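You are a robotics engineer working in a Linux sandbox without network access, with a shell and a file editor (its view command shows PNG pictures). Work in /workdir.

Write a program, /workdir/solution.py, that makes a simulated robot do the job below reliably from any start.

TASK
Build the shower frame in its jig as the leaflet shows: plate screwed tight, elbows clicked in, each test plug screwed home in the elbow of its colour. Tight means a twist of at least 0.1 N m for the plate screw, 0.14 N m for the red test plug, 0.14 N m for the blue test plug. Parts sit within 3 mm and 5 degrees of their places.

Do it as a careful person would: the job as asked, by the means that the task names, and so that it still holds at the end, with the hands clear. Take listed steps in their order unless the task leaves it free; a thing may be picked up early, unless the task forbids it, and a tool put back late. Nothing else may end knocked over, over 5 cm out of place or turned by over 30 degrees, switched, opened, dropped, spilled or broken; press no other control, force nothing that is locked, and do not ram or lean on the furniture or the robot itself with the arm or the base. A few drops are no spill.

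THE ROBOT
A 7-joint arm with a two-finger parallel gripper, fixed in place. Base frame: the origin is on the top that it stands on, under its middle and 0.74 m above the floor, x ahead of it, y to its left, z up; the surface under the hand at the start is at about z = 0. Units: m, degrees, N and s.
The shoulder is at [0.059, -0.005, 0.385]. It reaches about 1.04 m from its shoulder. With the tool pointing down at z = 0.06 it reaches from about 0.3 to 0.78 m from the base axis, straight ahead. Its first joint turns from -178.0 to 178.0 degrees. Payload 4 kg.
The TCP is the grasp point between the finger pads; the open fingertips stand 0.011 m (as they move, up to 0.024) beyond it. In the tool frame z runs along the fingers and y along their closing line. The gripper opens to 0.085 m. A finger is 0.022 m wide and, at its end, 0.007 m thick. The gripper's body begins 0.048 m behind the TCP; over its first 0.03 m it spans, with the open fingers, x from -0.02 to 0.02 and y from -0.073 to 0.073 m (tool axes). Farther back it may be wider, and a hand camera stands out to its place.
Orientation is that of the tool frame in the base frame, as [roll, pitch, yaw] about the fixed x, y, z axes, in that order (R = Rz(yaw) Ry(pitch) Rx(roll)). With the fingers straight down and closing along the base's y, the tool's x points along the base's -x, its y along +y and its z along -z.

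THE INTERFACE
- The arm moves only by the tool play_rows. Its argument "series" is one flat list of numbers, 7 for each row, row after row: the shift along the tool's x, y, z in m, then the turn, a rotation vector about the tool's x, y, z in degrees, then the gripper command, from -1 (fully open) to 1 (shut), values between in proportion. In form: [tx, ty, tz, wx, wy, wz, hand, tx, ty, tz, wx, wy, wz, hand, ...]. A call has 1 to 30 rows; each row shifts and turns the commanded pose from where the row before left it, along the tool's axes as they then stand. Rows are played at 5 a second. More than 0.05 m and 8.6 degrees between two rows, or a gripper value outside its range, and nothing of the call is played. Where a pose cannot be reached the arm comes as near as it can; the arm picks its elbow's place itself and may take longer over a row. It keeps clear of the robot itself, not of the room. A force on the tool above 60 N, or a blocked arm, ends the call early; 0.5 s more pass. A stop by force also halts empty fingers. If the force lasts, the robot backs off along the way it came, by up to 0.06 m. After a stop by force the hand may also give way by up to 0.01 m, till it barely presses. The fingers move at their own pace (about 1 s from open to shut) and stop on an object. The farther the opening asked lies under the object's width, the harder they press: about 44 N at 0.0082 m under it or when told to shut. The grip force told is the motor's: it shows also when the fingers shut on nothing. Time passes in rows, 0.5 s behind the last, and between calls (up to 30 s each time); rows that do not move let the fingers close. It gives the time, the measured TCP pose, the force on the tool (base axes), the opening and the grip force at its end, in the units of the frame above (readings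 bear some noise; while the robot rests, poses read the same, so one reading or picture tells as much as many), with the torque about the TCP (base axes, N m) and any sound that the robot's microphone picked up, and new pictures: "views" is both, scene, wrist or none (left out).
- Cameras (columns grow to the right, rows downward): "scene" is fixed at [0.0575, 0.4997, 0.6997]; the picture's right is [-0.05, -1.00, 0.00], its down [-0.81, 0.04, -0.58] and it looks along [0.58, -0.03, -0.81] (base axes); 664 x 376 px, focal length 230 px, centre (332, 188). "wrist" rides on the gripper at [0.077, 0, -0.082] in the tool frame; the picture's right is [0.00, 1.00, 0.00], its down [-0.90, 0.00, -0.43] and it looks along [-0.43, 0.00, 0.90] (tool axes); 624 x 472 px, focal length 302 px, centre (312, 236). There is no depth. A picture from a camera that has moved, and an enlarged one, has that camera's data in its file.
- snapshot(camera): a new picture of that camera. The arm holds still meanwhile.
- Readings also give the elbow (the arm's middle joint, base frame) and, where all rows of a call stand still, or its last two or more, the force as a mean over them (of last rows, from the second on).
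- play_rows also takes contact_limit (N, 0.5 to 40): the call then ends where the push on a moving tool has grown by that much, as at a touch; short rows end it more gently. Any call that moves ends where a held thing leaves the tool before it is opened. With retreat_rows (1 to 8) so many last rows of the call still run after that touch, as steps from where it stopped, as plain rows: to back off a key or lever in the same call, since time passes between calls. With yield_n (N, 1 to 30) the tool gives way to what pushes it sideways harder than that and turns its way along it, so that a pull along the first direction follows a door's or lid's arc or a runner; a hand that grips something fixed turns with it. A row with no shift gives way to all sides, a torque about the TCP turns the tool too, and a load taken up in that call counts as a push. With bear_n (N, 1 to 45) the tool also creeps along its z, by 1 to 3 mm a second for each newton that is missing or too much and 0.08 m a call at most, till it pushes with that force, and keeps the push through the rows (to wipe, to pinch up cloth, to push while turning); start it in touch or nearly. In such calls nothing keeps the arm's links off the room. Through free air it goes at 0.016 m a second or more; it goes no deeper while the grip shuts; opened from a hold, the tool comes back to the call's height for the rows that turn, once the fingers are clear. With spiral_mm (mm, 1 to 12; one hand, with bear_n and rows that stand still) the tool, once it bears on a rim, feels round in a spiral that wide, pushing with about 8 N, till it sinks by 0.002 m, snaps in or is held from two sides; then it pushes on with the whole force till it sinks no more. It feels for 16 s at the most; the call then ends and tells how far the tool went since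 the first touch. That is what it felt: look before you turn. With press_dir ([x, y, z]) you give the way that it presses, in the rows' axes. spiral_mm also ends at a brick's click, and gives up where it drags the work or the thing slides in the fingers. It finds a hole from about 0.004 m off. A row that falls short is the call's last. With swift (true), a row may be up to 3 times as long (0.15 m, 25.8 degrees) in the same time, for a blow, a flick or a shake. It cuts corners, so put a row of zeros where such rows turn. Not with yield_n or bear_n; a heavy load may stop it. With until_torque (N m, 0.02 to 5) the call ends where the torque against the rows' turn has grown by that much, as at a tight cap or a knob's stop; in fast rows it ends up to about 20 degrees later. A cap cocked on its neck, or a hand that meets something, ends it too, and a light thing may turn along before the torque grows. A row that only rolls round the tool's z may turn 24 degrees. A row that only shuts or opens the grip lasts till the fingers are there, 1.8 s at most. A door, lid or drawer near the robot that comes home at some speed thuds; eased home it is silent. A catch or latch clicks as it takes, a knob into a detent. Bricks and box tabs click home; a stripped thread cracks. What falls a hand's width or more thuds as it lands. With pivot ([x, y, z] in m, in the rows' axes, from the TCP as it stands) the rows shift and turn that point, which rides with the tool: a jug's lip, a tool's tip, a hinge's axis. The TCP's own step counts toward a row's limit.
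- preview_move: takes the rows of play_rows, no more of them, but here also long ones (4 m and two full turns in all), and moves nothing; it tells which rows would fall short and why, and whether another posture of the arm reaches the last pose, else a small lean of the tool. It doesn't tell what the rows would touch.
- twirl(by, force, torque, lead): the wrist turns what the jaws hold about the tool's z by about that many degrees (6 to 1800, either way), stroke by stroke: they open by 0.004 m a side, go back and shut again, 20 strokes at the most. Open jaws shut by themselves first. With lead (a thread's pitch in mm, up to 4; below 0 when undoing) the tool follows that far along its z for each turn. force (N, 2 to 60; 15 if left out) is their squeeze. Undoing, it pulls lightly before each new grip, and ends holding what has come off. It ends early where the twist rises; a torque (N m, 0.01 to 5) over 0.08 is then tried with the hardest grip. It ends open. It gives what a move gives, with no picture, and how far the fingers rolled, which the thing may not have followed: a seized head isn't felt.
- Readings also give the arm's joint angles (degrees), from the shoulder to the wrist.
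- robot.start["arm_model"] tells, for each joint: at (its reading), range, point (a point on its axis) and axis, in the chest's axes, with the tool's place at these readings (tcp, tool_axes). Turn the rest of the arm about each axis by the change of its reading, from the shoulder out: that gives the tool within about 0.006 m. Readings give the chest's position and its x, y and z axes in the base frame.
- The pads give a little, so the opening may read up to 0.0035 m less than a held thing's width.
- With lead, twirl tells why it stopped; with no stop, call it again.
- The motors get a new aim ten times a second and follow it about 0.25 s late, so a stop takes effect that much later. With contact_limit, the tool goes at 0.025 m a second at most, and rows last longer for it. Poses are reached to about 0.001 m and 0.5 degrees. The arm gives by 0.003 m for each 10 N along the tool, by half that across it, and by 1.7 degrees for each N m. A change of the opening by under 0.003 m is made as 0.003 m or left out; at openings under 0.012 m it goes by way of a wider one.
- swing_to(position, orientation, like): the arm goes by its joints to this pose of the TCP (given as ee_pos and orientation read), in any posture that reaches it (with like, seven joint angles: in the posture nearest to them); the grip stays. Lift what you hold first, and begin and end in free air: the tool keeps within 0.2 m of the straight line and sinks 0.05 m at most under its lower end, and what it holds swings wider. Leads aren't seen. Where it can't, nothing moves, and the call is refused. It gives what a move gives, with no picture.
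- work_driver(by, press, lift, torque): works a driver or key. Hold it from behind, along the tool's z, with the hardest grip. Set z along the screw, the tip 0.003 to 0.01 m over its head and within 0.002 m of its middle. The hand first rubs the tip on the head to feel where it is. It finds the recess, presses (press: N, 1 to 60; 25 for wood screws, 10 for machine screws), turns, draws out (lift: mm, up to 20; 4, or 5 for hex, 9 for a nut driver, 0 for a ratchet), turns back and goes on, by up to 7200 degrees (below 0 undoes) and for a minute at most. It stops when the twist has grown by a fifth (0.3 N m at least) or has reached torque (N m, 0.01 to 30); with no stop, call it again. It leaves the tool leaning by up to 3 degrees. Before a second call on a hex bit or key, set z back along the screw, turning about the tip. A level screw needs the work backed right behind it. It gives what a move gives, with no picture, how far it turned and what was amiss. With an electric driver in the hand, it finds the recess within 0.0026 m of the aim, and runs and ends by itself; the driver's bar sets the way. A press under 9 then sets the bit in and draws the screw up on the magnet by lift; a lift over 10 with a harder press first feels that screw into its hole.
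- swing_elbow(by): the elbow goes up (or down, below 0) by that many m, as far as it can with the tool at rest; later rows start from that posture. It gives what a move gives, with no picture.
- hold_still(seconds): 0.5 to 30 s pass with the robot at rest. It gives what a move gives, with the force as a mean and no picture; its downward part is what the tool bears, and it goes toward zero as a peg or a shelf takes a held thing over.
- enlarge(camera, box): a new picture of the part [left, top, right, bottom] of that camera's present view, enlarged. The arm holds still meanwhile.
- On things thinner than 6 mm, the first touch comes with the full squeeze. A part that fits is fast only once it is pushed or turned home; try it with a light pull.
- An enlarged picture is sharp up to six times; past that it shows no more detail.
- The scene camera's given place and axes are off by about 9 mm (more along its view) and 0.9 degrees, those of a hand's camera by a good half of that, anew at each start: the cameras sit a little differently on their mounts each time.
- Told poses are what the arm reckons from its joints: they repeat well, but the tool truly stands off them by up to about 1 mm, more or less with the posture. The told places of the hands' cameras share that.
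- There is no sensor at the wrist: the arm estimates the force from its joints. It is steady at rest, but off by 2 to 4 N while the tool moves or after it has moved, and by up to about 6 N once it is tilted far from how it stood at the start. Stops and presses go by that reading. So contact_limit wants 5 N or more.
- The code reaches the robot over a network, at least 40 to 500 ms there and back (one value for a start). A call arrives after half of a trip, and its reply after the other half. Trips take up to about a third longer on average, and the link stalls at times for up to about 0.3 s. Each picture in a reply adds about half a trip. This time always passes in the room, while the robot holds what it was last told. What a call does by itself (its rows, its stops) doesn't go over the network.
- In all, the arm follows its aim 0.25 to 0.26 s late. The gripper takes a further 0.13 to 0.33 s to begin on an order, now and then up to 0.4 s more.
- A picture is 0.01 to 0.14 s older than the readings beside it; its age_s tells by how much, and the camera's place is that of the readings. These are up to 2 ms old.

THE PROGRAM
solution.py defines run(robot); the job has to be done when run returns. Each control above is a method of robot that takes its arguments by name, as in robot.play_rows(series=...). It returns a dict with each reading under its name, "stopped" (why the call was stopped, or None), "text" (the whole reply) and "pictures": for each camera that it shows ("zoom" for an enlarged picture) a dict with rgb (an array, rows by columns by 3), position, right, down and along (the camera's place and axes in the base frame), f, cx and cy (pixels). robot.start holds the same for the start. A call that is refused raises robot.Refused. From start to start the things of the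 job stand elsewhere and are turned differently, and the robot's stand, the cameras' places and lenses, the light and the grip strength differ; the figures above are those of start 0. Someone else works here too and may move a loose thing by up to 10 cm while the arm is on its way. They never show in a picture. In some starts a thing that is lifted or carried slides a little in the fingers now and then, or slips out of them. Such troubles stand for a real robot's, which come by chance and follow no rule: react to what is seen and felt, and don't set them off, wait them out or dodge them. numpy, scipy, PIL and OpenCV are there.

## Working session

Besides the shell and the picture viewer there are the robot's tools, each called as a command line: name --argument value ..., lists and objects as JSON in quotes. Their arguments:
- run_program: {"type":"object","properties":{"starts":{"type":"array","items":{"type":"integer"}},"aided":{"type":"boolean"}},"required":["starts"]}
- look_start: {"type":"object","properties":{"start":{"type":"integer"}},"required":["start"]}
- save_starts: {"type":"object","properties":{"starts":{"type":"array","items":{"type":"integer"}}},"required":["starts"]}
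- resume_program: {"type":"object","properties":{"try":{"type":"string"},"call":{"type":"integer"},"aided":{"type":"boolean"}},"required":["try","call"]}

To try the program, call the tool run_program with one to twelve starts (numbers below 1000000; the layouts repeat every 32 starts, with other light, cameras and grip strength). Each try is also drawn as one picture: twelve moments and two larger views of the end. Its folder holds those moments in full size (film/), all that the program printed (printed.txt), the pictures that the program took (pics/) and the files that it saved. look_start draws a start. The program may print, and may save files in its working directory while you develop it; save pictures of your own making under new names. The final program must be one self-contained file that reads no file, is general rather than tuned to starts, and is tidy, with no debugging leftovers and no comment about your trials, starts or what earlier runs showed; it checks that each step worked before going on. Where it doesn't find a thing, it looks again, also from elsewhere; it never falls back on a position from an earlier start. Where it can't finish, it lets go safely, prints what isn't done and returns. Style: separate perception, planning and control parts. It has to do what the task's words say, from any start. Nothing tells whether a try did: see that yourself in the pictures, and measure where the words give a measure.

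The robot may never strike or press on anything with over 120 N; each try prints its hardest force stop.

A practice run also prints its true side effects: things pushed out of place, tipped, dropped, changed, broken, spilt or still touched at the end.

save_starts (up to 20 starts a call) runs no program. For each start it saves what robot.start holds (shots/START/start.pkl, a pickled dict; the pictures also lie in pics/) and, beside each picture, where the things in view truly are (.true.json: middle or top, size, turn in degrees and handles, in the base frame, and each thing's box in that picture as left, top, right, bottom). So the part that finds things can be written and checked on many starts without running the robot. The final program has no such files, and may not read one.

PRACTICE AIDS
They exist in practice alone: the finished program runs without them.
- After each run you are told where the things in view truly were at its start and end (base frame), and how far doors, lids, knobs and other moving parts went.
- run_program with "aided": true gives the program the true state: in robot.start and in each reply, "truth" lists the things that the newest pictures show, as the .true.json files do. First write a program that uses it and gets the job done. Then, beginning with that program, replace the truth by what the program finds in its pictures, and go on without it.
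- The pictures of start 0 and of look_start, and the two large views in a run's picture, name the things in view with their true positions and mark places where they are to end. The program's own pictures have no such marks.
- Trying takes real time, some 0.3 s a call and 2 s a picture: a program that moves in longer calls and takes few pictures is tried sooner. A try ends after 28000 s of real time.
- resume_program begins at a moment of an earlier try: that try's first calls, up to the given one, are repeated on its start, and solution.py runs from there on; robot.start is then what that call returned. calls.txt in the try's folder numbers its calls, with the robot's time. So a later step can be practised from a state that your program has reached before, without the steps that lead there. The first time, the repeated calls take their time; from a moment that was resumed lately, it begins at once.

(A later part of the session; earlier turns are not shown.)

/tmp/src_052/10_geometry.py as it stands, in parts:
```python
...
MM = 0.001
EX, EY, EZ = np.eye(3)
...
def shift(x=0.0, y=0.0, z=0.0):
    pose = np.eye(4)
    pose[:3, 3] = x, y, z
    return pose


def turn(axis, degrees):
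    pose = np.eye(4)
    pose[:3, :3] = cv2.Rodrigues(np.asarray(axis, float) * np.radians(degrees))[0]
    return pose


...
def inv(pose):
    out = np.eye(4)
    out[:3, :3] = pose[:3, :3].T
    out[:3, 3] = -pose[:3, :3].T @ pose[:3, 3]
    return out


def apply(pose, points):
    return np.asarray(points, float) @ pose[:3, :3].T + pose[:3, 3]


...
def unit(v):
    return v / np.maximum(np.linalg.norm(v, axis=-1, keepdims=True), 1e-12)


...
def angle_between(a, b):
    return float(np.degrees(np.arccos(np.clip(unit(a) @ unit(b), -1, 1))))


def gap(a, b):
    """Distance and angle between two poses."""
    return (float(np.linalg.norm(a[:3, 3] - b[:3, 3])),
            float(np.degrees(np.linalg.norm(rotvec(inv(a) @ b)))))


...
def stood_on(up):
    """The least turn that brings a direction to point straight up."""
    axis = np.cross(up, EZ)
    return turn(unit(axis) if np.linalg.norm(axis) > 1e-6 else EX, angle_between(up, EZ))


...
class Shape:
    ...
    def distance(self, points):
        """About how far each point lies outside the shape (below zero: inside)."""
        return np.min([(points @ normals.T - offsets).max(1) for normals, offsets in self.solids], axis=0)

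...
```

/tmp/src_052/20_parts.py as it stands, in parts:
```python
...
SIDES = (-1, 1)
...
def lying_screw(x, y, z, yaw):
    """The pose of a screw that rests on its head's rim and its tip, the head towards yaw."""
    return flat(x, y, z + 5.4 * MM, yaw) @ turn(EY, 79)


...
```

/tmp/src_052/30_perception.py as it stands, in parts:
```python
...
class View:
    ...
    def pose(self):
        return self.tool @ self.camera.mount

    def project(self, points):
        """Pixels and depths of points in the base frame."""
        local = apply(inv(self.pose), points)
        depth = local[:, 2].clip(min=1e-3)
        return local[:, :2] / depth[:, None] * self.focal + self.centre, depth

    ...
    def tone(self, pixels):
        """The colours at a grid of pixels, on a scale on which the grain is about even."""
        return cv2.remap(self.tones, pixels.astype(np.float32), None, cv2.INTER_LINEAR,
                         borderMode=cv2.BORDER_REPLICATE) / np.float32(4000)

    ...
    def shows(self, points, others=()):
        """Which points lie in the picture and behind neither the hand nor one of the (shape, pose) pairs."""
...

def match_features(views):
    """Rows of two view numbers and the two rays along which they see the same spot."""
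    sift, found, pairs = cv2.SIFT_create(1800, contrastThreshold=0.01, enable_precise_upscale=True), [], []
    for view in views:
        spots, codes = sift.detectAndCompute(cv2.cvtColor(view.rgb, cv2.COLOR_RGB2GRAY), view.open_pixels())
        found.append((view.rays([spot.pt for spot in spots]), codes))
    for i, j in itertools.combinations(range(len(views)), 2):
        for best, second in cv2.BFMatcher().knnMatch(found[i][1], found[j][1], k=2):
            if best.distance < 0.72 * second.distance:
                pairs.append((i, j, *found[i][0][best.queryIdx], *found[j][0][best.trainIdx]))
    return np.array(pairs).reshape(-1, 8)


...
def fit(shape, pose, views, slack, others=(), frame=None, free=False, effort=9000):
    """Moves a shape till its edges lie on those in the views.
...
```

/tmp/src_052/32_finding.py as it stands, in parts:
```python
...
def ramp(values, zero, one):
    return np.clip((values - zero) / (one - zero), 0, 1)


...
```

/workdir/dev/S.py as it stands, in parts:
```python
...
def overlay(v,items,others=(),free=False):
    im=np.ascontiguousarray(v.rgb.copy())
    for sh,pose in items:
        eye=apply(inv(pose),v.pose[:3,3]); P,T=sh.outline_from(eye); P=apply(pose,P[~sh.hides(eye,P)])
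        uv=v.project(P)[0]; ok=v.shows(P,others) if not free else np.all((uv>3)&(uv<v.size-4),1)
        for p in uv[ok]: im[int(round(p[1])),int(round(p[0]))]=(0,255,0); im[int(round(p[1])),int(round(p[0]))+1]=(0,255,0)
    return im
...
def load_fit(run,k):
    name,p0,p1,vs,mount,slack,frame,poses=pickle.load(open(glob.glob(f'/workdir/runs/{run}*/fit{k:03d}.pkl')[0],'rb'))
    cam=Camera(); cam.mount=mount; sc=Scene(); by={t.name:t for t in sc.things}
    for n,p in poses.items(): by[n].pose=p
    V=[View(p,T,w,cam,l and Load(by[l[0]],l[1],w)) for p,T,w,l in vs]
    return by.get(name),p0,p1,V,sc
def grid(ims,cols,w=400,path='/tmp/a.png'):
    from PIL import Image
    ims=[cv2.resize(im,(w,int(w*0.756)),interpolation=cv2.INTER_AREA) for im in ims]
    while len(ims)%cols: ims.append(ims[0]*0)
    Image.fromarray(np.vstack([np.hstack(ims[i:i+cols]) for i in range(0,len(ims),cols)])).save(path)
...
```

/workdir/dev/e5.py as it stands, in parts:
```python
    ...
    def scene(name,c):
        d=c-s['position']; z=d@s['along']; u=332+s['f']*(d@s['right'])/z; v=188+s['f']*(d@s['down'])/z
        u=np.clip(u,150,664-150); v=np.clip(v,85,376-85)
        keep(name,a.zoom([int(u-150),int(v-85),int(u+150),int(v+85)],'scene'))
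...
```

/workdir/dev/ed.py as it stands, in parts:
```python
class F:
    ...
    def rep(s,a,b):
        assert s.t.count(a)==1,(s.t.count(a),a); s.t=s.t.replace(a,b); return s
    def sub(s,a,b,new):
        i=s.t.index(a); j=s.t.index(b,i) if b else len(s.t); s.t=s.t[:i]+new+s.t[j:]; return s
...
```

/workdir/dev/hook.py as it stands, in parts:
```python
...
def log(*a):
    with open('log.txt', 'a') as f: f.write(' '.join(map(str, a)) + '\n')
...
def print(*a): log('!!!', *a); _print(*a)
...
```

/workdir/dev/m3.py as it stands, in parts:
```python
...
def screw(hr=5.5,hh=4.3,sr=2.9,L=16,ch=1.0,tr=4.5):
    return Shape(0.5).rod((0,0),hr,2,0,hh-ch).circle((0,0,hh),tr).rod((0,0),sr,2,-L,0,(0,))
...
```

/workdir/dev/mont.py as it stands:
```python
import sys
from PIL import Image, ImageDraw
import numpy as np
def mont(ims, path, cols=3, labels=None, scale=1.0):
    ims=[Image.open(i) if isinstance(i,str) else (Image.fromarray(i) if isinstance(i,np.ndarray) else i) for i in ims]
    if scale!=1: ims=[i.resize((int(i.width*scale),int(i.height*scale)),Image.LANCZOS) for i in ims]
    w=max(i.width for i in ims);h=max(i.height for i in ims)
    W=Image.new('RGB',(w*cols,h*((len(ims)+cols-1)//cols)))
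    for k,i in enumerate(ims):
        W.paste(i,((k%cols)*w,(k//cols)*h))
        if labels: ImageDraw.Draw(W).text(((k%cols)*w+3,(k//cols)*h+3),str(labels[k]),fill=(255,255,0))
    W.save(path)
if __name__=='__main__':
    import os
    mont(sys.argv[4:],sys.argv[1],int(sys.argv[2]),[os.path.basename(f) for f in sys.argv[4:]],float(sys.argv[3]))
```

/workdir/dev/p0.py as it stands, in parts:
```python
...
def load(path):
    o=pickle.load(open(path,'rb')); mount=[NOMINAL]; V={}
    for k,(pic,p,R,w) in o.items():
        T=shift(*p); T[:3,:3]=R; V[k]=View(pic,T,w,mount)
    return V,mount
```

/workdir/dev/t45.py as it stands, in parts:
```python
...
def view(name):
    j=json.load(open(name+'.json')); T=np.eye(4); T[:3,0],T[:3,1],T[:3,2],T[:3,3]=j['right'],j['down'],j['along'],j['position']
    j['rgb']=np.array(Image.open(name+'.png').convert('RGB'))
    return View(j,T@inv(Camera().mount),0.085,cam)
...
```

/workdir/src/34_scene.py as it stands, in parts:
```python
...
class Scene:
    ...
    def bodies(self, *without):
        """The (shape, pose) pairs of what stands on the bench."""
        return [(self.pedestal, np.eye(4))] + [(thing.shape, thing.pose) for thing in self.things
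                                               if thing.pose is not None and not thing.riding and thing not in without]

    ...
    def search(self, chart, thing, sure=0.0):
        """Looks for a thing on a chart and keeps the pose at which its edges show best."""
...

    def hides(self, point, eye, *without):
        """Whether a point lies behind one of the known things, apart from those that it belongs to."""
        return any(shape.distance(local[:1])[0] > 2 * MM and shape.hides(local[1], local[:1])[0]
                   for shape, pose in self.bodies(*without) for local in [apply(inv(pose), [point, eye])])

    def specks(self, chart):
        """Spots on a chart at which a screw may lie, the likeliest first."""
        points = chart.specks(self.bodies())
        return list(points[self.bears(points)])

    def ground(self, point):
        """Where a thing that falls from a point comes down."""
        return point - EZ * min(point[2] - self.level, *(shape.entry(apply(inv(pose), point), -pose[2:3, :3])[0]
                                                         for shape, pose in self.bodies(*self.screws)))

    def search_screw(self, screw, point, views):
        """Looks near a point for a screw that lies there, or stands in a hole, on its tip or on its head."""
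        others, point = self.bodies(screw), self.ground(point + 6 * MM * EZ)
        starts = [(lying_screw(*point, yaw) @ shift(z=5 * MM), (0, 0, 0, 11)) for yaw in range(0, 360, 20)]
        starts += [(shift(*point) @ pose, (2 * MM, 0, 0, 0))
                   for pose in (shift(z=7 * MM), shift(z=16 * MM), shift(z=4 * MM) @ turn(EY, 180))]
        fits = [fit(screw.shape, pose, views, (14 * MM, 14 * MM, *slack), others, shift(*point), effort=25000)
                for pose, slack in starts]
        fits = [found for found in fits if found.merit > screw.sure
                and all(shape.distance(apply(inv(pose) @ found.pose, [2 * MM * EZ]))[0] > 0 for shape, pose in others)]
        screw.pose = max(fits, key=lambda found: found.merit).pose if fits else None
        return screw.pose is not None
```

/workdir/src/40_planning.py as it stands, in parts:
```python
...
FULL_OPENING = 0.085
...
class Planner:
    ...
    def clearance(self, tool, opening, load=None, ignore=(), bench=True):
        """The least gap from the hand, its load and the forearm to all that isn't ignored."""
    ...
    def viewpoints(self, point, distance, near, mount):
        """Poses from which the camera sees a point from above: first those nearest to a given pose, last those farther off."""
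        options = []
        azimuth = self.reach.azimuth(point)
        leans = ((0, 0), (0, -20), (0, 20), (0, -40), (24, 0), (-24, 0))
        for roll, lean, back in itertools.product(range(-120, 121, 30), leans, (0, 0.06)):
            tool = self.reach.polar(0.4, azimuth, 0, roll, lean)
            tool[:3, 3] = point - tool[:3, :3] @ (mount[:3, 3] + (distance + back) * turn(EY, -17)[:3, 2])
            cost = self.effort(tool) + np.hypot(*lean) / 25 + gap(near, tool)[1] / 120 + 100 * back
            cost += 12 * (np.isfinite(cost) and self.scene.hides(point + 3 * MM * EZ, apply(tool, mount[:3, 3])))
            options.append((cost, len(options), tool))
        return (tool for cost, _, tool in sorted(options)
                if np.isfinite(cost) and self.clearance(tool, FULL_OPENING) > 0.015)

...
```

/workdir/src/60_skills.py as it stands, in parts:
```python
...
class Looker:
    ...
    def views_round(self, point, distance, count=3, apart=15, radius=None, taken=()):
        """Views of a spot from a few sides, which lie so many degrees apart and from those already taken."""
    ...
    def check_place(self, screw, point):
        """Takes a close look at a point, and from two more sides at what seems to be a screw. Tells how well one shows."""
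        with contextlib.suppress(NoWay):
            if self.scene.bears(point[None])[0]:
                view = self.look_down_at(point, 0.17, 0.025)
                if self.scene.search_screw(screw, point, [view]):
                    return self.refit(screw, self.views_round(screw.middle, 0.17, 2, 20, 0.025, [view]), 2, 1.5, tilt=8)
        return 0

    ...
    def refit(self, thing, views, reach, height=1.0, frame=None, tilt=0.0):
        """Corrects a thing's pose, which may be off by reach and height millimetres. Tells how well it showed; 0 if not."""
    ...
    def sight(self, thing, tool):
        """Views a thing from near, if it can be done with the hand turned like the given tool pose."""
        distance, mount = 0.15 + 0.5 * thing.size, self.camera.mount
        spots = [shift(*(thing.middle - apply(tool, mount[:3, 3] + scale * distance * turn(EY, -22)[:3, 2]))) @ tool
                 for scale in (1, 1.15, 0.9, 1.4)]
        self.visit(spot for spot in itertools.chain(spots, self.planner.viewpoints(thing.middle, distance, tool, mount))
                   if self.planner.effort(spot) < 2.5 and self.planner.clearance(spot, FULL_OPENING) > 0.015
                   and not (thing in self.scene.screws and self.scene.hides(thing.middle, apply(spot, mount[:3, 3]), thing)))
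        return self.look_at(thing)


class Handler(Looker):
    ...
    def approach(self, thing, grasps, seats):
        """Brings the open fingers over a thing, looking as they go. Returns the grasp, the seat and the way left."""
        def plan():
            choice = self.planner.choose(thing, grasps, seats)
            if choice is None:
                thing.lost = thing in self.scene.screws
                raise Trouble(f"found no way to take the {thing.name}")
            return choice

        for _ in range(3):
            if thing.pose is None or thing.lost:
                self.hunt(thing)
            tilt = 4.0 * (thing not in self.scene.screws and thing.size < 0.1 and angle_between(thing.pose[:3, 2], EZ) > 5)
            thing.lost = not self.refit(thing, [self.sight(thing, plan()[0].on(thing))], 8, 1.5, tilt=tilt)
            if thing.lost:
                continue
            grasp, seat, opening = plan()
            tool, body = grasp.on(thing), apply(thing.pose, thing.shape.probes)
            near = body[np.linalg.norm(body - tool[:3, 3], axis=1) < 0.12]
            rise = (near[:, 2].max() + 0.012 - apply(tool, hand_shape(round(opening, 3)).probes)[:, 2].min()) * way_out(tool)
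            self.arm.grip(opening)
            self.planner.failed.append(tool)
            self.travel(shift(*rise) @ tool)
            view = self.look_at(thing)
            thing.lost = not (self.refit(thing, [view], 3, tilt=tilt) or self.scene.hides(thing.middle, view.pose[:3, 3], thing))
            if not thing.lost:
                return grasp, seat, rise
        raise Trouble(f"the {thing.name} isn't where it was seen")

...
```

```bash
cd /workdir/dev && cat > t69.py <<'E'
from S import *
rows=pickle.load(open('/tmp/rows.pkl','rb'))
def strip(v,pose,others):
    axis=pose[:3,2]; mid=apply(pose,(0,0,-8.5*MM)); to=v.pose[:3,3]-mid; out=unit(to-axis*(to@axis)); side=np.cross(axis,out)
    s=np.arange(-6,6,0.125)*MM; t=np.linspace(-2,2,9)*MM
    P=mid+s[None,:,None]*axis+t[:,None,None]*side+np.sqrt((2.85*MM)**2-t**2)[:,None,None]*out
    a=v.tone(v.project(P.reshape(-1,3))[0].reshape(9,-1,2)).mean(2)
    a=(a-a.mean(1,keepdims=True))*np.hanning(len(s))
    f=np.array([0.72,0.8,0.96,1,1.04,1.2,1.28])
    A=np.abs(a@np.exp(2j*np.pi*np.outer(s/MM,f))).mean(0)/len(s)*4
    return A[2:5].max(),np.r_[A[:2],A[5:]].mean()
out=[]
for r in rows:
    th,p0,p1,V,sc=load_fit(r[0],r[1])
    R=np.array([strip(v,p1,sc.bodies(th)) for v in V]); q=R[:,0]/(R[:,1]+0.01)
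    out.append((r[2],r[3],r[4],q.max(),q.min(),R[q.argmax(),0],r[0],r[1]))
out.sort()
for o in out:
    if o[0]<0.56 or o[3]<2: print('%.2f n%d t%.0f q%.1f %.1f a%.2f'%o[:6],o[6][:3]+o[6][-3:],o[7],end=' | ')
print(); g=np.array([o[3] for o in out if o[0]>=0.56]); print(np.percentile(g,[0,5,10,25,50,75,100]))
E
OMP_NUM_THREADS=1 python t69.py
```

```text
0.00 n0 t79 q0.5 0.5 a0.01 051178 677 | 0.00 n0 t79 q0.5 0.5 a0.01 051178 1159 | 0.17 n469 t9 q0.9 0.1 a0.17 053178 3994 | 0.20 n348 t79 q0.5 0.4 a0.01 050172 30 | 0.25 n281 t89 q0.7 0.5 a0.02 053180 501 | 0.27 n487 t95 q0.5 0.4 a0.01 053195 1994 | 0.28 n435 t75 q1.0 0.6 a0.04 053178 1145 | 0.32 n384 t108 q0.6 0.5 a0.01 053178 2712 | 0.32 n605 t72 q0.7 0.6 a0.02 053178 4293 | 0.33 n369 t74 q0.5 0.5 a0.01 055200 2615 | 0.34 n532 t85 q0.5 0.5 a0.01 055200 334 | 0.35 n361 t62 q0.7 0.6 a0.02 055200 1963 | 0.36 n368 t96 q1.0 0.7 a0.03 051178 2057 | 0.36 n529 t95 q0.7 0.5 a0.01 055200 3249 | 0.38 n433 t168 q0.7 0.3 a0.02 053178 1951 | 0.38 n477 t97 q1.0 0.8 a0.10 051177 123 | 0.40 n276 t92 q0.6 0.6 a0.01 055200 3079 | 0.40 n282 t92 q0.6 0.5 a0.01 055200 3632 | 0.41 n535 t67 q1.4 0.9 a0.13 055200 249 | 0.41 n541 t81 q0.7 0.5 a0.02 055200 164 | 0.42 n252 t82 q0.7 0.6 a0.02 053178 2036 | 0.42 n279 t89 q0.9 0.8 a0.12 051180 341 | 0.42 n560 t79 q2.6 2.5 a0.34 050172 1 | 0.43 n318 t69 q0.9 0.7 a0.10 051178 1280 | 0.45 n300 t81 q1.0 0.8 a0.05 053197 633 | 0.46 n206 t101 q0.8 0.5 a0.22 055200 1055 | 0.46 n360 t83 q1.0 0.6 a0.13 055200 3607 | 0.46 n404 t98 q0.9 0.7 a0.07 051177 320 | 0.46 n426 t77 q1.1 0.7 a0.20 051181 194 | 0.46 n463 t85 q2.9 1.5 a0.41 051183 95 | 0.49 n269 t92 q1.2 0.5 a0.38 055200 3057 | 0.50 n73 t75 q0.3 0.2 a0.00 051184 2287 | 0.51 n289 t91 q0.7 0.5 a0.02 055200 1371 | 0.51 n466 t79 q1.1 1.0 a0.20 053197 443 | 0.52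 n455 t75 q0.8 0.7 a0.09 051178 1706 | 0.53 n72 t76 q0.4 0.3 a0.01 051184 1902 | 0.53 n128 t90 q0.8 0.6 a0.03 053178 1908 | 0.55 n216 t99 q0.6 0.4 a0.01 055200 3101 | 0.55 n591 t79 q3.8 1.5 a0.25 050172 16 | 0.59 n343 t84 q0.7 0.7 a0.09 051181 219 | 0.61 n594 t80 q2.0 1.7 a0.29 051181 69 | 0.62 n588 t81 q1.6 1.3 a0.19 055200 71 | 0.63 n588 t81 q1.4 1.3 a0.16 053197 69 | 0.64 n589 t78 q1.6 1.5 a0.14 051180 75 | 0.65 n615 t79 q1.6 1.4 a0.10 053197 104 | 0.66 n619 t78 q1.9 1.8 a0.15 051180 197 | 0.67 n454 t6 q1.0 0.5 a0.06 051182 150 | 0.67 n554 t81 q1.3 0.8 a0.20 051179 470 | 0.70 n521 t78 q2.0 1.3 a0.15 053180 732 | 0.70 n557 t78 q1.9 1.9 a0.36 051184 242 | 0.75 n483 t1 q0.8 0.2 a0.05 053181 326 | 0.76 n425 t179 q1.2 0.8 a0.05 053181 646 | 0.79 n432 t3 q0.8 0.2 a0.09 053182 216 | 0.79 n445 t180 q0.6 0.5 a0.02 053197 753 | 0.81 n428 t1 q0.2 0.1 a0.01 053195 131 | 0.82 n425 t179 q1.0 0.2 a0.04 053181 565 | 0.82 n436 t179 q0.4 0.4 a0.01 053197 731 | 0.83 n443 t180 q1.9 0.3 a0.07 053181 427 | 0.83 n513 t179 q1.0 0.8 a0.03 053181 592 | 0.83 n513 t179 q1.3 0.9 a0.06 053181 619 | 0.84 n514 t180 q1.1 0.9 a0.04 053181 673 | 
[ 0.25  0.97  1.38  2.4   3.37  4.89 11.06]
```

```bash
cd /workdir/dev && cat > t69.py <<'E'
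from S import *
rows=pickle.load(open('/tmp/rows.pkl','rb'))
def strip(v,pose,others):
    axis=pose[:3,2]; mid=apply(pose,(0,0,-8.5*MM)); to=v.pose[:3,3]-mid; out=unit(to-axis*(to@axis)); side=np.cross(axis,out)
    s=np.arange(-6,6,0.125)*MM; t=np.linspace(-2,2,9)*MM
    P=mid+s[None,:,None]*axis+t[:,None,None]*side+np.sqrt((2.85*MM)**2-t**2)[:,None,None]*out
    a=v.tone(v.project(P.reshape(-1,3))[0].reshape(9,-1,2)).mean(2)
    a=ndimage.gaussian_filter(a,(0.7,1))
    d=a[:,4:]-a[:,:-4]
    up=ndimage.maximum_filter1d(d,10,axis=1); dn=ndimage.maximum_filter1d(-d,10,axis=1)
    e=np.minimum(up,dn).clip(0).mean(0)
    return np.percentile(e,30)
out=[]
for r in rows:
    th,p0,p1,V,sc=load_fit(r[0],r[1])
    q=np.array([strip(v,p1,sc.bodies(th)) for v in V])
    out.append((r[2],r[3],r[4],q.max(),q.min(),r[0],r[1]))
out.sort()
for o in out:
    if o[0]<0.56 or o[3]<0.15: print('%.2f t%.0f q%.2f %.2f'%(o[0],*o[2:5]),o[5][:3]+o[5][-3:],o[6],end=' | ')
print(); g=np.array([o[3:5] for o in out if o[0]>=0.56 and 60<o[2]<110]); print(np.percentile(g,[0,2,5,10,25,50,75,100],axis=0).T)
E
OMP_NUM_THREADS=1 python t69.py
```

```text
0.00 t79 q0.00 0.00 051178 677 | 0.00 t79 q0.01 0.01 051178 1159 | 0.17 t9 q0.03 0.00 053178 3994 | 0.20 t79 q0.01 0.00 050172 30 | 0.25 t89 q0.02 0.02 053180 501 | 0.27 t95 q0.01 0.00 053195 1994 | 0.28 t75 q0.05 0.02 053178 1145 | 0.32 t108 q0.02 0.01 053178 2712 | 0.32 t72 q0.02 0.01 053178 4293 | 0.33 t74 q0.01 0.01 055200 2615 | 0.34 t85 q0.02 0.01 055200 334 | 0.35 t62 q0.02 0.01 055200 1963 | 0.36 t96 q0.04 0.01 051178 2057 | 0.36 t95 q0.01 0.01 055200 3249 | 0.38 t168 q0.01 0.00 053178 1951 | 0.38 t97 q0.04 0.02 051177 123 | 0.40 t92 q0.00 0.00 055200 3079 | 0.40 t92 q0.01 0.00 055200 3632 | 0.41 t67 q0.24 0.02 055200 249 | 0.41 t81 q0.00 0.00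 055200 164 | 0.42 t82 q0.02 0.00 053178 2036 | 0.42 t89 q0.04 0.03 051180 341 | 0.42 t79 q0.66 0.51 050172 1 | 0.43 t69 q0.02 0.02 051178 1280 | 0.45 t81 q0.05 0.05 053197 633 | 0.46 t101 q0.01 0.00 055200 1055 | 0.46 t83 q0.06 0.00 055200 3607 | 0.46 t98 q0.03 0.02 051177 320 | 0.46 t77 q0.05 0.03 051181 194 | 0.46 t85 q0.32 0.01 051183 95 | 0.49 t92 q0.01 0.00 055200 3057 | 0.50 t75 q0.01 0.00 051184 2287 | 0.51 t91 q0.02 0.01 055200 1371 | 0.51 t79 q0.03 0.01 053197 443 | 0.52 t75 q0.03 0.02 051178 1706 | 0.53 t76 q0.01 0.00 051184 1902 | 0.53 t90 q0.04 0.02 053178 1908 | 0.55 t99 q0.01 0.01 055200 3101 | 0.55 t79 q0.41 0.29 050172 16 | 0.59 t84 q0.07 0.01 051181 219 | 0.67 t6 q0.02 0.01 051182 150 | 0.75 t1 q0.07 0.00 053181 326 | 0.76 t179 q0.09 0.04 053181 646 | 0.79 t3 q0.01 0.00 053182 216 | 0.79 t180 q0.06 0.03 053197 753 | 0.81 t1 q0.01 0.00 053195 131 | 0.82 t179 q0.12 0.11 053181 565 | 0.82 t179 q0.05 0.04 053197 731 | 0.83 t180 q0.09 0.06 053181 427 | 0.83 t179 q0.14 0.08 053181 592 | 0.83 t179 q0.14 0.08 053181 619 | 
[[0.07 0.18 0.24 0.27 0.34 0.42 0.57 1.28]
 [0.01 0.08 0.09 0.17 0.23 0.3  0.37 0.85]]
```

```bash
cd /workdir/dev && cat > _e.py <<'E'
from ed import F
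with F('src/30_perception.py') as f:
    f.rep('''def match_features(views):''','''def thread_depth(view, pose):
    """How plainly a view shows the ridges of a thread all along the shank of a screw at some pose."""
    axis, middle = pose[:3, 2], apply(pose, (0, 0, -8.5 * MM))
    side = unit(np.cross(axis, view.pose[:3, 3] - middle))
    along, across = (part[..., None] * MM for part in np.meshgrid(np.arange(-6, 6, 0.125), np.linspace(-2, 2, 9)))
    points = middle + along * axis + across * side + np.sqrt((2.85 * MM) ** 2 - across ** 2) * np.cross(side, axis)
    tones = view.tone(view.project(points.reshape(-1, 3))[0].reshape(9, -1, 2)).mean(2)
    tones = ndimage.gaussian_filter(tones, (0.7, 1))
    rises, falls = (ndimage.maximum_filter1d(s * (tones[:, 4:] - tones[:, :-4]), 10) for s in SIDES)
    return float(np.percentile(np.minimum(rises, falls).clip(0).mean(0), 30))


def match_features(views):''')
with F('src/34_scene.py') as f:
    f.sub('    def search_screw(',None,'''    def screw_merit(self, screw, found, views):
        """How well a fit shows a screw. The thread of one that lies counts for or against it."""
        if any(shape.distance(apply(inv(pose) @ found.pose, [2 * MM * EZ]))[0] < 3 * MM * (pose is other.pose)
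               for other in self.screws for shape, pose in self.bodies(screw)):
            return 0
        depth = max(thread_depth(view, found.pose) for view in views)
        return found.merit + (0.27 * ramp(depth, 0.06, 0.18) - 0.17) * (abs(found.pose[2, 2]) < 0.87)

    def search_screw(self, screw, point, view):
        """Looks near a point for a screw that lies there, or stands in a hole, on its tip or on its head."""
        others, point = self.bodies(screw), self.ground(point + 6 * MM * EZ)
        starts = [(lying_screw(*point, yaw) @ shift(z=5 * MM), (0, 0, 0, 11)) for yaw in range(0, 360, 20)]
        starts += [(shift(*point) @ pose, (2 * MM, 0, 0, 0))
                   for pose in (shift(z=7 * MM), shift(z=16 * MM), shift(z=4 * MM) @ turn(EY, 180))]
        fits = [fit(screw.shape, pose, [view], (14 * MM, 14 * MM, *slack), others, shift(*point), effort=25000)
                for pose, slack in starts]
        merits = [self.screw_merit(screw, found, [view]) for found in fits]
        screw.pose = fits[np.argmax(merits)].pose if max(merits) > 0.3 else None
        return screw.pose is not None

    def confirm_screw(self, screw, views):
        """Fits a screw that was found in the first view to all, wherever on that line of sight. Tells how well it shows."""
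        others, sight = self.bodies(screw), unit(views[0].pose[:3, 3] - screw.middle)
        starts = [shift(*depth * MM * sight) @ screw.pose for depth in (0, -6, 6, -12, 12, -18)]
        fits = [fit(screw.shape, pose, views, (2 * MM, 2 * MM, 3 * MM, 9, 9, 12), others,
                    shift(*apply(pose, (0, 0, -6 * MM))) @ inv(stood_on(sight)), effort=25000) for pose in starts]
        found = max(fits, key=lambda found: found.merit)
        screw.pose = found.pose
        return self.screw_merit(screw, found, views)
''')
with F('src/60_skills.py') as f:
    f.rep('''                if self.scene.search_screw(screw, point, [view]):
                    return self.refit(screw, self.views_round(screw.middle, 0.17, 2, 20, 0.025, [view]), 2, 1.5, tilt=8)''','''                if self.scene.search_screw(screw, point, view):
                    return self.scene.confirm_screw(screw, [view, *self.views_round(screw.middle, 0.17, 2, 20, 0.025, [view])])''')
E
python _e.py && cat > t70.py <<'E'
from S import *
import re
rows=pickle.load(open('/tmp/rows.pkl','rb'))
sel=[r for r in rows if r[2]<0.62]+[r for r in rows if r[2]>=0.62][::5]
sel=sel[int(sys.argv[1])::2]
for r in sel:
    th,p0,p1,V,sc=load_fit(r[0],r[1]); log=open(f'/workdir/runs/{r[0]}/log.txt').read()
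    ks=[int(k) for k in re.findall(r'fit(\d+) search_screw',log) if int(k)<r[1]]
    if not ks: continue
    k=ks[-1]; name,q0,q1,vs,mount,slack,frame,poses=pickle.load(open(f'/workdir/runs/{r[0]}/fit{k:03d}.pkl','rb'))
    th,_,_,V0,sc=load_fit(r[0],k); sc.level=float(re.search(r'level (\S+)',log)[1]) if 'level' in log else 0
    t=time.process_time(); ok=sc.search_screw(th,frame[:3,3],V0[0]); t1=time.process_time()
    m=sc.confirm_screw(th,V0+V) if ok else 0
    print(r[0][:3]+r[0][-3:],r[1],'old %.2f t%.0f'%(r[2],r[4]),'new %.2f'%m,'' if not ok else 'z%.1f t%.0f d%.1f/%.0f'%(th.pose[2,3]*1e3,angle_between(th.pose[:3,2],EZ),gap(th.pose,p1)[0]*1e3,angle_between(th.pose[:3,2],p1[:3,2])),'cpu %.0f+%.0f'%(t1-t,time.process_time()-t1))
E
(OMP_NUM_THREADS=1 python t70.py 0 > /tmp/o0 2>&1 & OMP_NUM_THREADS=1 python t70.py 1 > /tmp/o1 2>&1; wait); cat /tmp/o0 /tmp/o1 | sort -k4 | paste - - | column -t -s$'\t'
```

```text
bash: column: command not found
```

```bash
cat /tmp/o0 /tmp/o1 | sort -k4 | sed 's/ cpu.*//' | paste - - -; tail -2 /tmp/o0
```

```text
051178 1159 old 0.00 t79 new 0.36 z21.6 t79 d0.1/0	051178 677 old 0.00 t79 new 0.38 z33.1 t80 d12.0/1	053178 3994 old 0.17 t9 new 0.00 z76.4 t3 d20.9/11
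053180 501 old 0.25 t89 new 0.00 	053195 1994 old 0.27 t95 new 0.00 	053178 1145 old 0.28 t75 new 0.00 
053178 2712 old 0.32 t108 new 0.00 	053178 4293 old 0.32 t72 new 0.00 	055200 2615 old 0.33 t74 new 0.00 
055200 334 old 0.34 t85 new 0.00 	055200 1963 old 0.35 t62 new 0.32 z-6.6 t77 d18.5/23	055200 3249 old 0.36 t95 new 0.00 
051178 2057 old 0.36 t96 new 0.37 z89.3 t172 d9.2/81	053178 1951 old 0.38 t168 new 0.00 z74.6 t159 d12.3/31	051177 123 old 0.38 t97 new 0.41 z9.0 t93 d17.5/8
055200 3079 old 0.40 t92 new 0.00 	055200 3632 old 0.40 t92 new 0.00 	055200 249 old 0.41 t67 new 0.00 z5.7 t78 d17.6/14
055200 164 old 0.41 t81 new 0.00 	053178 2036 old 0.42 t82 new 0.00 	051180 341 old 0.42 t89 new 0.00 
051178 1280 old 0.43 t69 new 0.00 	053197 633 old 0.45 t81 new 0.00 	055200 1055 old 0.46 t101 new 0.00 
051181 194 old 0.46 t77 new 0.00 z9.9 t87 d16.3/12	055200 3607 old 0.46 t83 new 0.00 	051183 95 old 0.46 t85 new 0.82 z5.8 t81 d4.4/4
051177 320 old 0.46 t98 new 0.00 z9.0 t87 d14.4/12	055200 3057 old 0.49 t92 new 0.00 	051184 2287 old 0.50 t75 new 0.00 
053197 443 old 0.51 t79 new 0.62 z2.7 t17 d4.3/64	055200 1371 old 0.51 t91 new 0.00 	051178 1706 old 0.52 t75 new 0.40 z20.5 t75 d1.0/0
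051184 1902 old 0.53 t76 new 0.00 	053178 1908 old 0.53 t90 new 0.00 	055200 3101 old 0.55 t99 new 0.00 
053195 285 old 0.56 t77 new 0.71 z5.3 t78 d0.5/1	051178 264 old 0.58 t78 new 0.67 z6.1 t79 d0.4/0	053178 421 old 0.58 t78 new 0.68 z6.5 t78 d0.1/0
053196 83 old 0.58 t82 new 0.72 z6.0 t81 d0.2/1	053180 786 old 0.59 t76 new 0.72 z5.6 t79 d0.3/3	051181 219 old 0.59 t84 new 0.00 
053180 319 old 0.59 t84 new 0.67 z5.3 t77 d0.8/7	053180 292 old 0.59 t85 new 0.68 z5.2 t78 d1.1/7	053180 71 old 0.60 t78 new 0.71 z5.0 t78 d0.2/0
051183 66 old 0.60 t78 new 0.72 z6.0 t79 d0.1/0	053197 780 old 0.60 t79 new 0.71 z5.9 t79 d0.4/1	053178 4079 old 0.60 t79 new 0.82 z9.5 t80 d2.2/1
053178 1282 old 0.60 t80 new 0.78 z9.6 t79 d1.7/1	051182 111 old 0.61 t78 new 0.74 z5.1 t79 d0.1/1	051179 112 old 0.61 t79 new 0.69 z5.7 t77 d0.4/1
051178 810 old 0.61 t79 new 0.74 z5.9 t78 d0.1/1	051181 69 old 0.61 t80 new 0.67 z6.3 t79 d0.2/0	053180 342 old 0.61 t85 new 0.68 z5.3 t77 d1.0/7
053197 998 old 0.62 t80 new 0.74 z6.0 t80 d0.3/0	055200 71 old 0.62 t81 new 0.75 z6.1 t80 d0.2/1	051179 140 old 0.63 t82 new 0.71 z5.6 t79 d0.4/3
053180 242 old 0.63 t83 new 0.73 z5.1 t81 d0.2/2	051183 354 old 0.65 t78 new 0.71 z4.9 t79 d0.1/1	053195 437 old 0.65 t78 new 0.72 z5.3 t78 d0.3/1
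053181 104 old 0.65 t79 new 0.73 z6.5 t78 d0.4/1	053181 457 old 0.66 t78 new 0.71 z5.7 t77 d0.3/0	053197 257 old 0.66 t78 new 0.74 z5.7 t77 d0.2/1
053178 1256 old 0.66 t79 new 0.78 z86.7 t79 d0.2/0	051182 150 old 0.67 t6 new 0.74 z22.2 t16 d0.7/20	053184 70 old 0.67 t78 new 0.78 z5.4 t78 d0.3/0
051177 67 old 0.67 t79 new 0.75 z5.8 t79 d0.0/0	051179 470 old 0.67 t81 new 0.74 z5.3 t80 d0.1/0	051178 65 old 0.68 t78 new 0.70 z6.6 t78 d0.2/0
053196 422 old 0.68 t79 new 0.79 z5.3 t78 d0.2/1	055198 74 old 0.69 t78 new 0.76 z5.7 t79 d0.2/1	053196 763 old 0.72 t80 new 0.77 z5.7 t80 d0.2/0
055184 138 old 0.76 t77 new 0.84 z5.8 t76 d0.2/1	051184 417 old 0.76 t81 new 0.86 z5.6 t79 d0.2/2	053184 413 old 0.77 t78 new 0.86 z20.3 t79 d0.2/0
055202 95 old 0.77 t80 new 0.82 z5.5 t80 d0.1/0	053181 673 old 0.84 t180 new 0.81 z19.5 t179 d0.1/0	
055184 138 old 0.76 t77 new 0.84 z5.8 t76 d0.2/1 cpu 1+1
055200 71 old 0.62 t81 new 0.75 z6.1 t80 d0.2/1 cpu 1+1
```

```bash
cd /workdir/dev && cat > t71.py <<'E'
from S import *
import re
ims=[]
def case(run,n):
    run=glob.glob(f'/workdir/runs/{run[:3]}_start{run[3:]}')[0].split('/')[-1]
    th,p0,p1,V,sc=load_fit(run,n); log=open(f'/workdir/runs/{run}/log.txt').read()
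    k=[int(k) for k in re.findall(r'fit(\d+) search_screw',log) if int(k)<n][-1]
    name,q0,q1,vs,mount,slack,frame,poses=pickle.load(open(f'/workdir/runs/{run}/fit{k:03d}.pkl','rb'))
    th,_,_,V0,sc=load_fit(run,k); sc.level=float(re.search(r'level (\S+)',log)[1]) if 'level' in log else 0
    return th,sc,frame[:3,3],V0+V,p1
if __name__=='__main__':
  for a in sys.argv[1:]:
    th,sc,pt,V,p1=case(a.split(':')[0],int(a.split(':')[1]))
    ok=sc.search_screw(th,pt,V[0]); m=sc.confirm_screw(th,V) if ok else 0
    print(a,ok,round(m,2),pt*1e3,th.pose[:3,3]*1e3 if ok else '')
    ims+=[overlay(v,[(th.shape,th.pose)] if ok else [],sc.bodies(th)) for v in (V+V)[:3]]
  grid(ims,6,280)
E
OMP_NUM_THREADS=1 python t71.py 053197:443 051177:123 051178:1706 055200:164 051181:194 051177:320 051181:219 053197:633
```

```text
053197:443 True 0.62 [430.    14.     0.28] [434.37  17.23   2.72]
051177:123 True 0.41 [549.65  17.79  18.26] [543.36  25.29   8.98]
051178:1706 True 0.4 [549.62 159.45  18.1 ] [547.84 158.77  20.53]
055200:164 False 0 [551.81 -55.28   1.07] 
051181:194 True 0 [ 398.06 -307.89   18.1 ] [ 402.65 -298.59    9.89]
051177:320 True 0 [547.26  19.53  14.9 ] [545.84  28.05   9.03]
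051181:219 False 0 [ 396.71 -306.35   15.24] 
053197:633 False 0 [337.  329.   14.6] 
```

View /tmp/a.png

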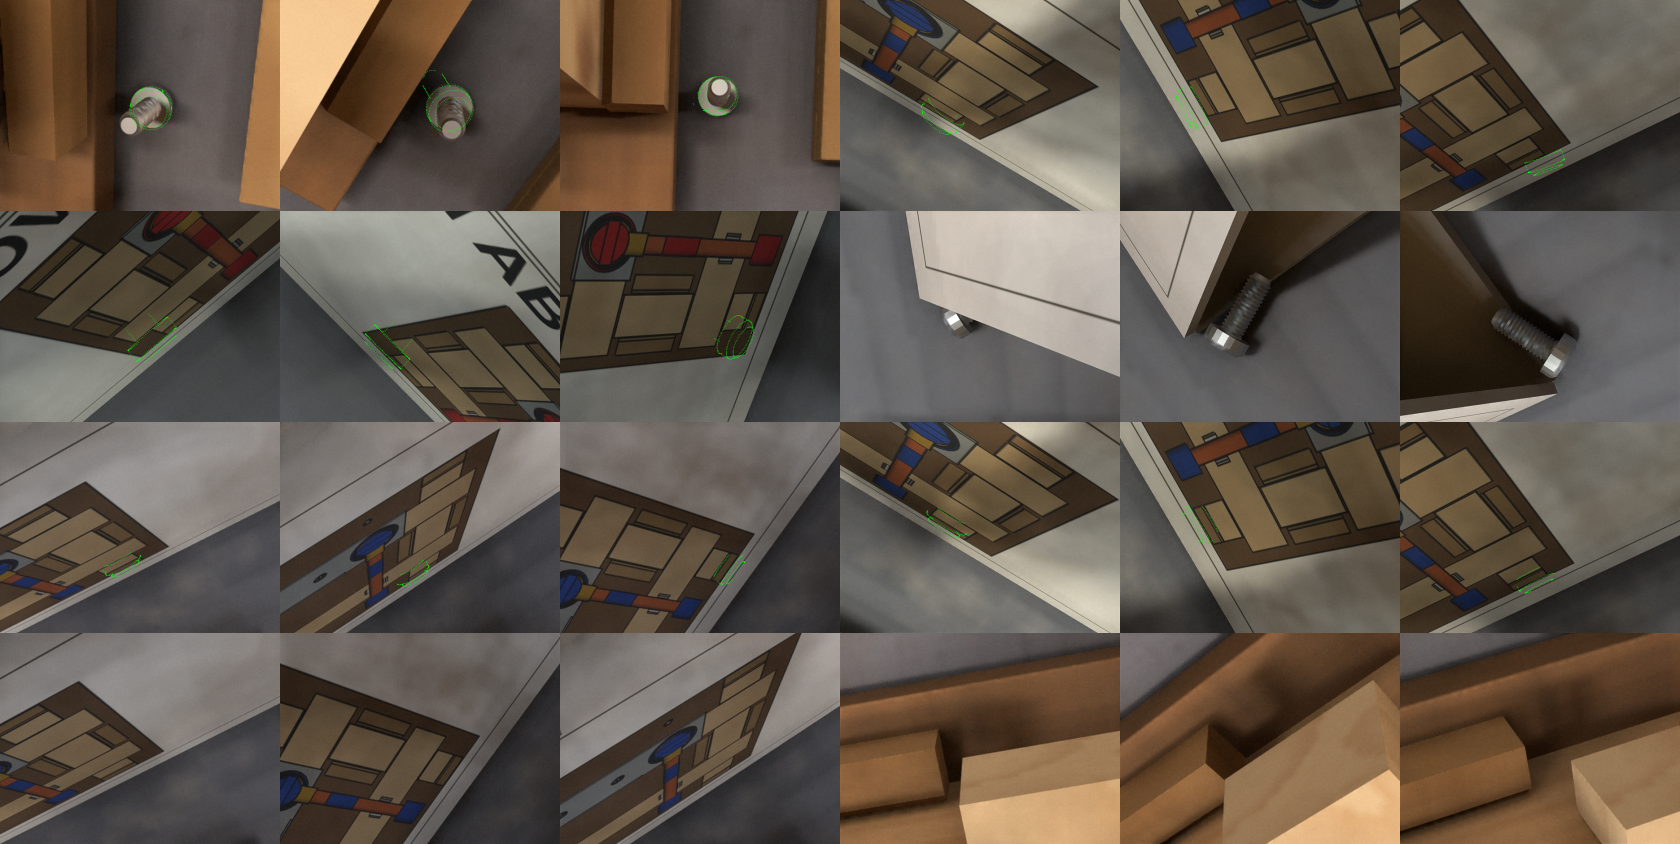

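```bash
cd /workdir/dev && grep -n "hides(" ../src/*.py | cut -c1-150; cat > _e.py <<'E'
from ed import F
with F('src/34_scene.py') as f:
    f.sub('    def hides(','    def specks(','''    def hidden(self, point, eye, *without, radius=0.0):
        """The share of a level patch round a point that lies behind the known things, but for those it belongs to."""
        patch = point + radius * np.array([0 * EX, EX, EY, -EX, -EY])
        return np.any([(shape.distance(local) > 2 * MM) & shape.hides(apply(inv(pose), eye), local)
                       for shape, pose in self.bodies(*without) for local in [apply(inv(pose), patch)]], axis=0).mean()

''')
    f.sub('    def screw_merit(',None,'''    def screw_merit(self, screw, found, views):
        """How well a fit shows a screw: not at all where none can be; the thread of one that lies counts for or against."""
        lying, spine = abs(found.pose[2, 2]) < 0.87, apply(found.pose, np.outer((2, -8, -16), EZ) * MM)
        for other in self.things:
            if other is not screw and other.pose is not None:
                head, shank, _ = other.shape.distance(apply(inv(other.pose), spine))
                if head < 3 * MM * (other in self.screws) or lying and shank < -2.5 * MM:
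                    return 0
        if spine[:, 2].min() < self.level - 3 * MM:
            return 0
        return found.merit + lying * (0.27 * ramp(max(thread_depth(view, found.pose) for view in views), 0.06, 0.18) - 0.17)

    def screw_poses(self, screw, point, view):
        """The likeliest poses near a point of a screw that lies there, or stands in a hole, on its tip or on its head."""
        others, point = self.bodies(screw), self.ground(point + 6 * MM * EZ)
        starts = [(lying_screw(*point, yaw) @ shift(z=5 * MM), (0, 0, 0, 11)) for yaw in range(0, 360, 20)]
        starts += [(shift(*point) @ pose, (2 * MM, 0, 0, 0))
                   for pose in (shift(z=7 * MM), shift(z=16 * MM), shift(z=4 * MM) @ turn(EY, 180))]
        fits = [fit(screw.shape, pose, [view], (14 * MM, 14 * MM, *slack), others, shift(*point), effort=25000)
                for pose, slack in starts]
        ranks = sorted(((self.screw_merit(screw, found, [view]), i) for i, found in enumerate(fits)), reverse=True)
        return [fits[i].pose for merit, i in ranks[:3] if merit > 0.3]

    def confirm_screw(self, screw, poses, views):
        """Fits a screw to all views, from poses that the first shows at an unsure depth. Tells how well it shows."""
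        others, sight = self.bodies(screw), unit(views[0].pose[:3, 3] - poses[0][:3, 3])
        starts = [shift(*depth * MM * sight) @ pose for pose in poses for depth in (0, -6, 6, -12, 12)]
        fits = [fit(screw.shape, pose, views, (2 * MM, 2 * MM, 3 * MM, 9, 9, 12), others,
                    shift(*apply(pose, (0, 0, -6 * MM))) @ inv(stood_on(sight)), effort=25000) for pose in starts]
        merits = [self.screw_merit(screw, found, views) for found in fits]
        screw.pose = fits[np.argmax(merits)].pose
        return max(merits)
''')
with F('src/60_skills.py') as f:
    f.rep('''                if self.scene.search_screw(screw, point, view):
                    return self.scene.confirm_screw(screw, [view, *self.views_round(screw.middle, 0.17, 2, 20, 0.025, [view])])''','''                poses = self.scene.screw_poses(screw, point, view)
                if poses:
                    views = self.views_round(apply(poses[0], (0, 0, -6 * MM)), 0.17, 2, 20, 0.025, [view])
                    return self.scene.confirm_screw(screw, poses, [view, *views])''')
    f.rep("self.scene.hides(thing.middle, apply(spot, mount[:3, 3]), thing)","self.scene.hidden(thing.middle, apply(spot, mount[:3, 3]), thing)")
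    f.rep("self.scene.hides(thing.middle, view.pose[:3, 3], thing)","self.scene.hidden(thing.middle, view.pose[:3, 3], thing)")
with F('src/40_planning.py') as f:
    f.rep('''            cost += 12 * (np.isfinite(cost) and self.scene.hides(point + 3 * MM * EZ, apply(tool, mount[:3, 3])))
            options.append((cost, len(options), tool))
        return (tool for cost, _, tool in sorted(options)
                if np.isfinite(cost) and self.clearance(tool, FULL_OPENING) > 0.015)''','''            if np.isfinite(cost):
                spot, eye = point + 3 * MM * EZ, apply(tool, mount[:3, 3])
                cost += 12 * self.scene.hidden(spot, eye) + 5 * (distance < 0.18 and self.scene.hidden(spot, eye, radius=0.01))
                options.append((cost, len(options), tool))
        return (tool for _, _, tool in sorted(options) if self.clearance(tool, FULL_OPENING) > 0.015)''')
E
python _e.py && sed -i 's/ok=sc.search_screw(th,frame\[:3,3\],V0\[0\])/ok=sc.screw_poses(th,frame[:3,3],V0[0])/; s/sc.confirm_screw(th,V0+V)/sc.confirm_screw(th,ok,V0+V)/' t70.py && (OMP_NUM_THREADS=1 python t70.py 0 > /tmp/o0 2>&1 & OMP_NUM_THREADS=1 python t70.py 1 > /tmp/o1 2>&1; wait);  cat /tmp/o0 /tmp/o1 | sort -k4 | grep -v "new 0.00" | sed 's/ cpu.*//' | paste - - -; tail -1 /tmp/o0
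```

```text
../src/10_geometry.py:193:    def hides(self, eye, points, grow=-0.25 * MM):
../src/30_perception.py:93:            seen[seen] = ~shape.hides(apply(inv(pose), eye), apply(inv(pose), points[seen]), grow)
../src/30_perception.py:179:        seen = ~shape.hides(eye, points)
../src/34_scene.py:154:    def hides(self, point, eye, *without):
../src/34_scene.py:156:        return any(shape.distance(local[:1])[0] > 2 * MM and shape.hides(local[1], local[:1])[0]
../src/40_planning.py:241:            cost += 12 * (np.isfinite(cost) and self.scene.hides(point + 3 * MM * EZ, apply(tool, mount[:3, 3])))
../src/60_skills.py:234:                   and not (thing in self.scene.screws and self.scene.hides(thing.middle, apply(spot, mount[:3, 3]), thing)))
../src/60_skills.py:306:            thing.lost = not (self.refit(thing, [view], 3, tilt=tilt) or self.scene.hides(thing.middle, view.pose[:3, 3], thin
051178 1159 old 0.00 t79 new 0.36 z21.6 t79 d0.1/0	051178 677 old 0.00 t79 new 0.38 z33.2 t80 d12.0/1	053178 3994 old 0.17 t9 new 0.30 z93.2 t6 d3.7/13
051178 2057 old 0.36 t96 new 0.37 z89.5 t171 d9.4/81	053178 1951 old 0.38 t168 new 0.43 z79.8 t6 d6.9/169	051177 123 old 0.38 t97 new 0.22 z29.3 t96 d12.2/26
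055200 249 old 0.41 t67 new 0.49 z15.0 t82 d6.8/16	051183 95 old 0.46 t85 new 0.82 z5.8 t81 d4.4/4	051177 320 old 0.46 t98 new 0.56 z22.5 t84 d11.0/27
053195 285 old 0.56 t77 new 0.71 z5.3 t78 d0.5/1	051178 264 old 0.58 t78 new 0.68 z6.2 t79 d0.5/1	053178 421 old 0.58 t78 new 0.68 z6.5 t78 d0.1/0
053196 83 old 0.58 t82 new 0.72 z6.1 t81 d0.2/1	053180 786 old 0.59 t76 new 0.72 z5.6 t79 d0.3/3	053180 319 old 0.59 t84 new 0.67 z5.4 t77 d0.9/7
053180 292 old 0.59 t85 new 0.68 z5.2 t78 d1.1/7	053180 71 old 0.60 t78 new 0.71 z5.1 t78 d0.2/0	051183 66 old 0.60 t78 new 0.72 z6.0 t79 d0.1/0
053197 780 old 0.60 t79 new 0.71 z5.9 t79 d0.4/1	053178 4079 old 0.60 t79 new 0.82 z9.5 t80 d2.2/1	053178 1282 old 0.60 t80 new 0.79 z9.6 t79 d1.6/1
051182 111 old 0.61 t78 new 0.75 z5.1 t79 d0.1/1	051179 112 old 0.61 t79 new 0.69 z5.7 t77 d0.4/1	051178 810 old 0.61 t79 new 0.74 z5.9 t78 d0.1/1
051181 69 old 0.61 t80 new 0.67 z6.3 t79 d0.2/0	053180 342 old 0.61 t85 new 0.68 z5.2 t78 d1.0/7	053197 998 old 0.62 t80 new 0.75 z5.9 t79 d0.5/1
055200 71 old 0.62 t81 new 0.75 z6.0 t80 d0.2/1	051179 140 old 0.63 t82 new 0.71 z5.6 t79 d0.4/3	053180 242 old 0.63 t83 new 0.74 z5.1 t81 d0.2/2
051183 354 old 0.65 t78 new 0.71 z4.9 t79 d0.1/1	053195 437 old 0.65 t78 new 0.72 z5.4 t79 d0.2/1	053181 104 old 0.65 t79 new 0.73 z6.5 t78 d0.5/1
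053181 457 old 0.66 t78 new 0.71 z5.8 t77 d0.4/0	053197 257 old 0.66 t78 new 0.74 z5.8 t77 d0.1/0	053178 1256 old 0.66 t79 new 0.79 z86.7 t79 d0.2/0
051182 150 old 0.67 t6 new 0.74 z22.3 t16 d0.6/20	053184 70 old 0.67 t78 new 0.78 z5.4 t77 d0.3/0	051177 67 old 0.67 t79 new 0.75 z5.7 t79 d0.1/0
051179 470 old 0.67 t81 new 0.74 z5.3 t80 d0.1/0	051178 65 old 0.68 t78 new 0.70 z6.6 t78 d0.2/0	053196 422 old 0.68 t79 new 0.79 z5.2 t78 d0.2/1
055198 74 old 0.69 t78 new 0.76 z5.7 t79 d0.2/1	053196 763 old 0.72 t80 new 0.77 z5.7 t80 d0.2/0	055184 138 old 0.76 t77 new 0.84 z5.8 t76 d0.1/1
051184 417 old 0.76 t81 new 0.86 z5.6 t79 d0.2/2	053184 413 old 0.77 t78 new 0.86 z20.3 t79 d0.2/0	055202 95 old 0.77 t80 new 0.82 z5.5 t80 d0.1/0
053181 673 old 0.84 t180 new 0.81 z19.5 t179 d0.1/0		
055200 71 old 0.62 t81 new 0.75 z6.0 t80 d0.2/1 cpu 1+2
```

```bash
cd /workdir/dev && cat > t72.py <<'E'
from t71 import *
th,sc,point,V,p1=case('053197',443)
print(point*1e3, sc.ground(point+6*MM*EZ)*1e3, sc.level, V[0].pose[:3,3]*1e3)
for z in (4,):
  for eff in (25000,100000):
    pose=shift(*point)@shift(z=z*MM)@turn(EY,180)
    f=fit(th.shape,pose,V[:1],(14*MM,14*MM,2*MM,0,0,0),sc.bodies(th),shift(*point),effort=eff); print(f.pose[:3,3]*1e3,f.support,f.count,sc.screw_merit(th,f,V[:1]))
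f=fit(th.shape,shift(0.434,0.017,0.004)@turn(EY,180),V,(3*MM,3*MM,2*MM,0,0,0),sc.bodies(th),shift(*point)); print(f.pose[:3,3]*1e3,f.support,f.count,sc.screw_merit(th,f,V))
f=fit(th.shape,f.pose,V[:1],np.zeros(6),sc.bodies(th),shift(*point)); print(f.pose[:3,3]*1e3,f.support,f.count,sc.screw_merit(th,f,V[:1]))
for s in sc.screws: print(s.name,None if s.pose is None else s.pose[:3,3]*1e3)
E
OMP_NUM_THREADS=1 python t72.py
```

```text
[430.    14.     0.28] [430.    14.     0.28] 0.0002845525475942412 [483.84  65.72 152.66]
[427.03   8.67   4.01] 0.19918317451066953 233 0.19918317451066953
[427.03   8.67   4.01] 0.19918317451066953 233 0.19918317451066953
[434.75  17.29   4.05] 0.6989211154328573 634 0.6989211154328573
[434.75  17.29   4.05] 0.7051927692092472 248 0.7051927692092472
first plate screw [356.14 191.15  86.97]
second plate screw None
```

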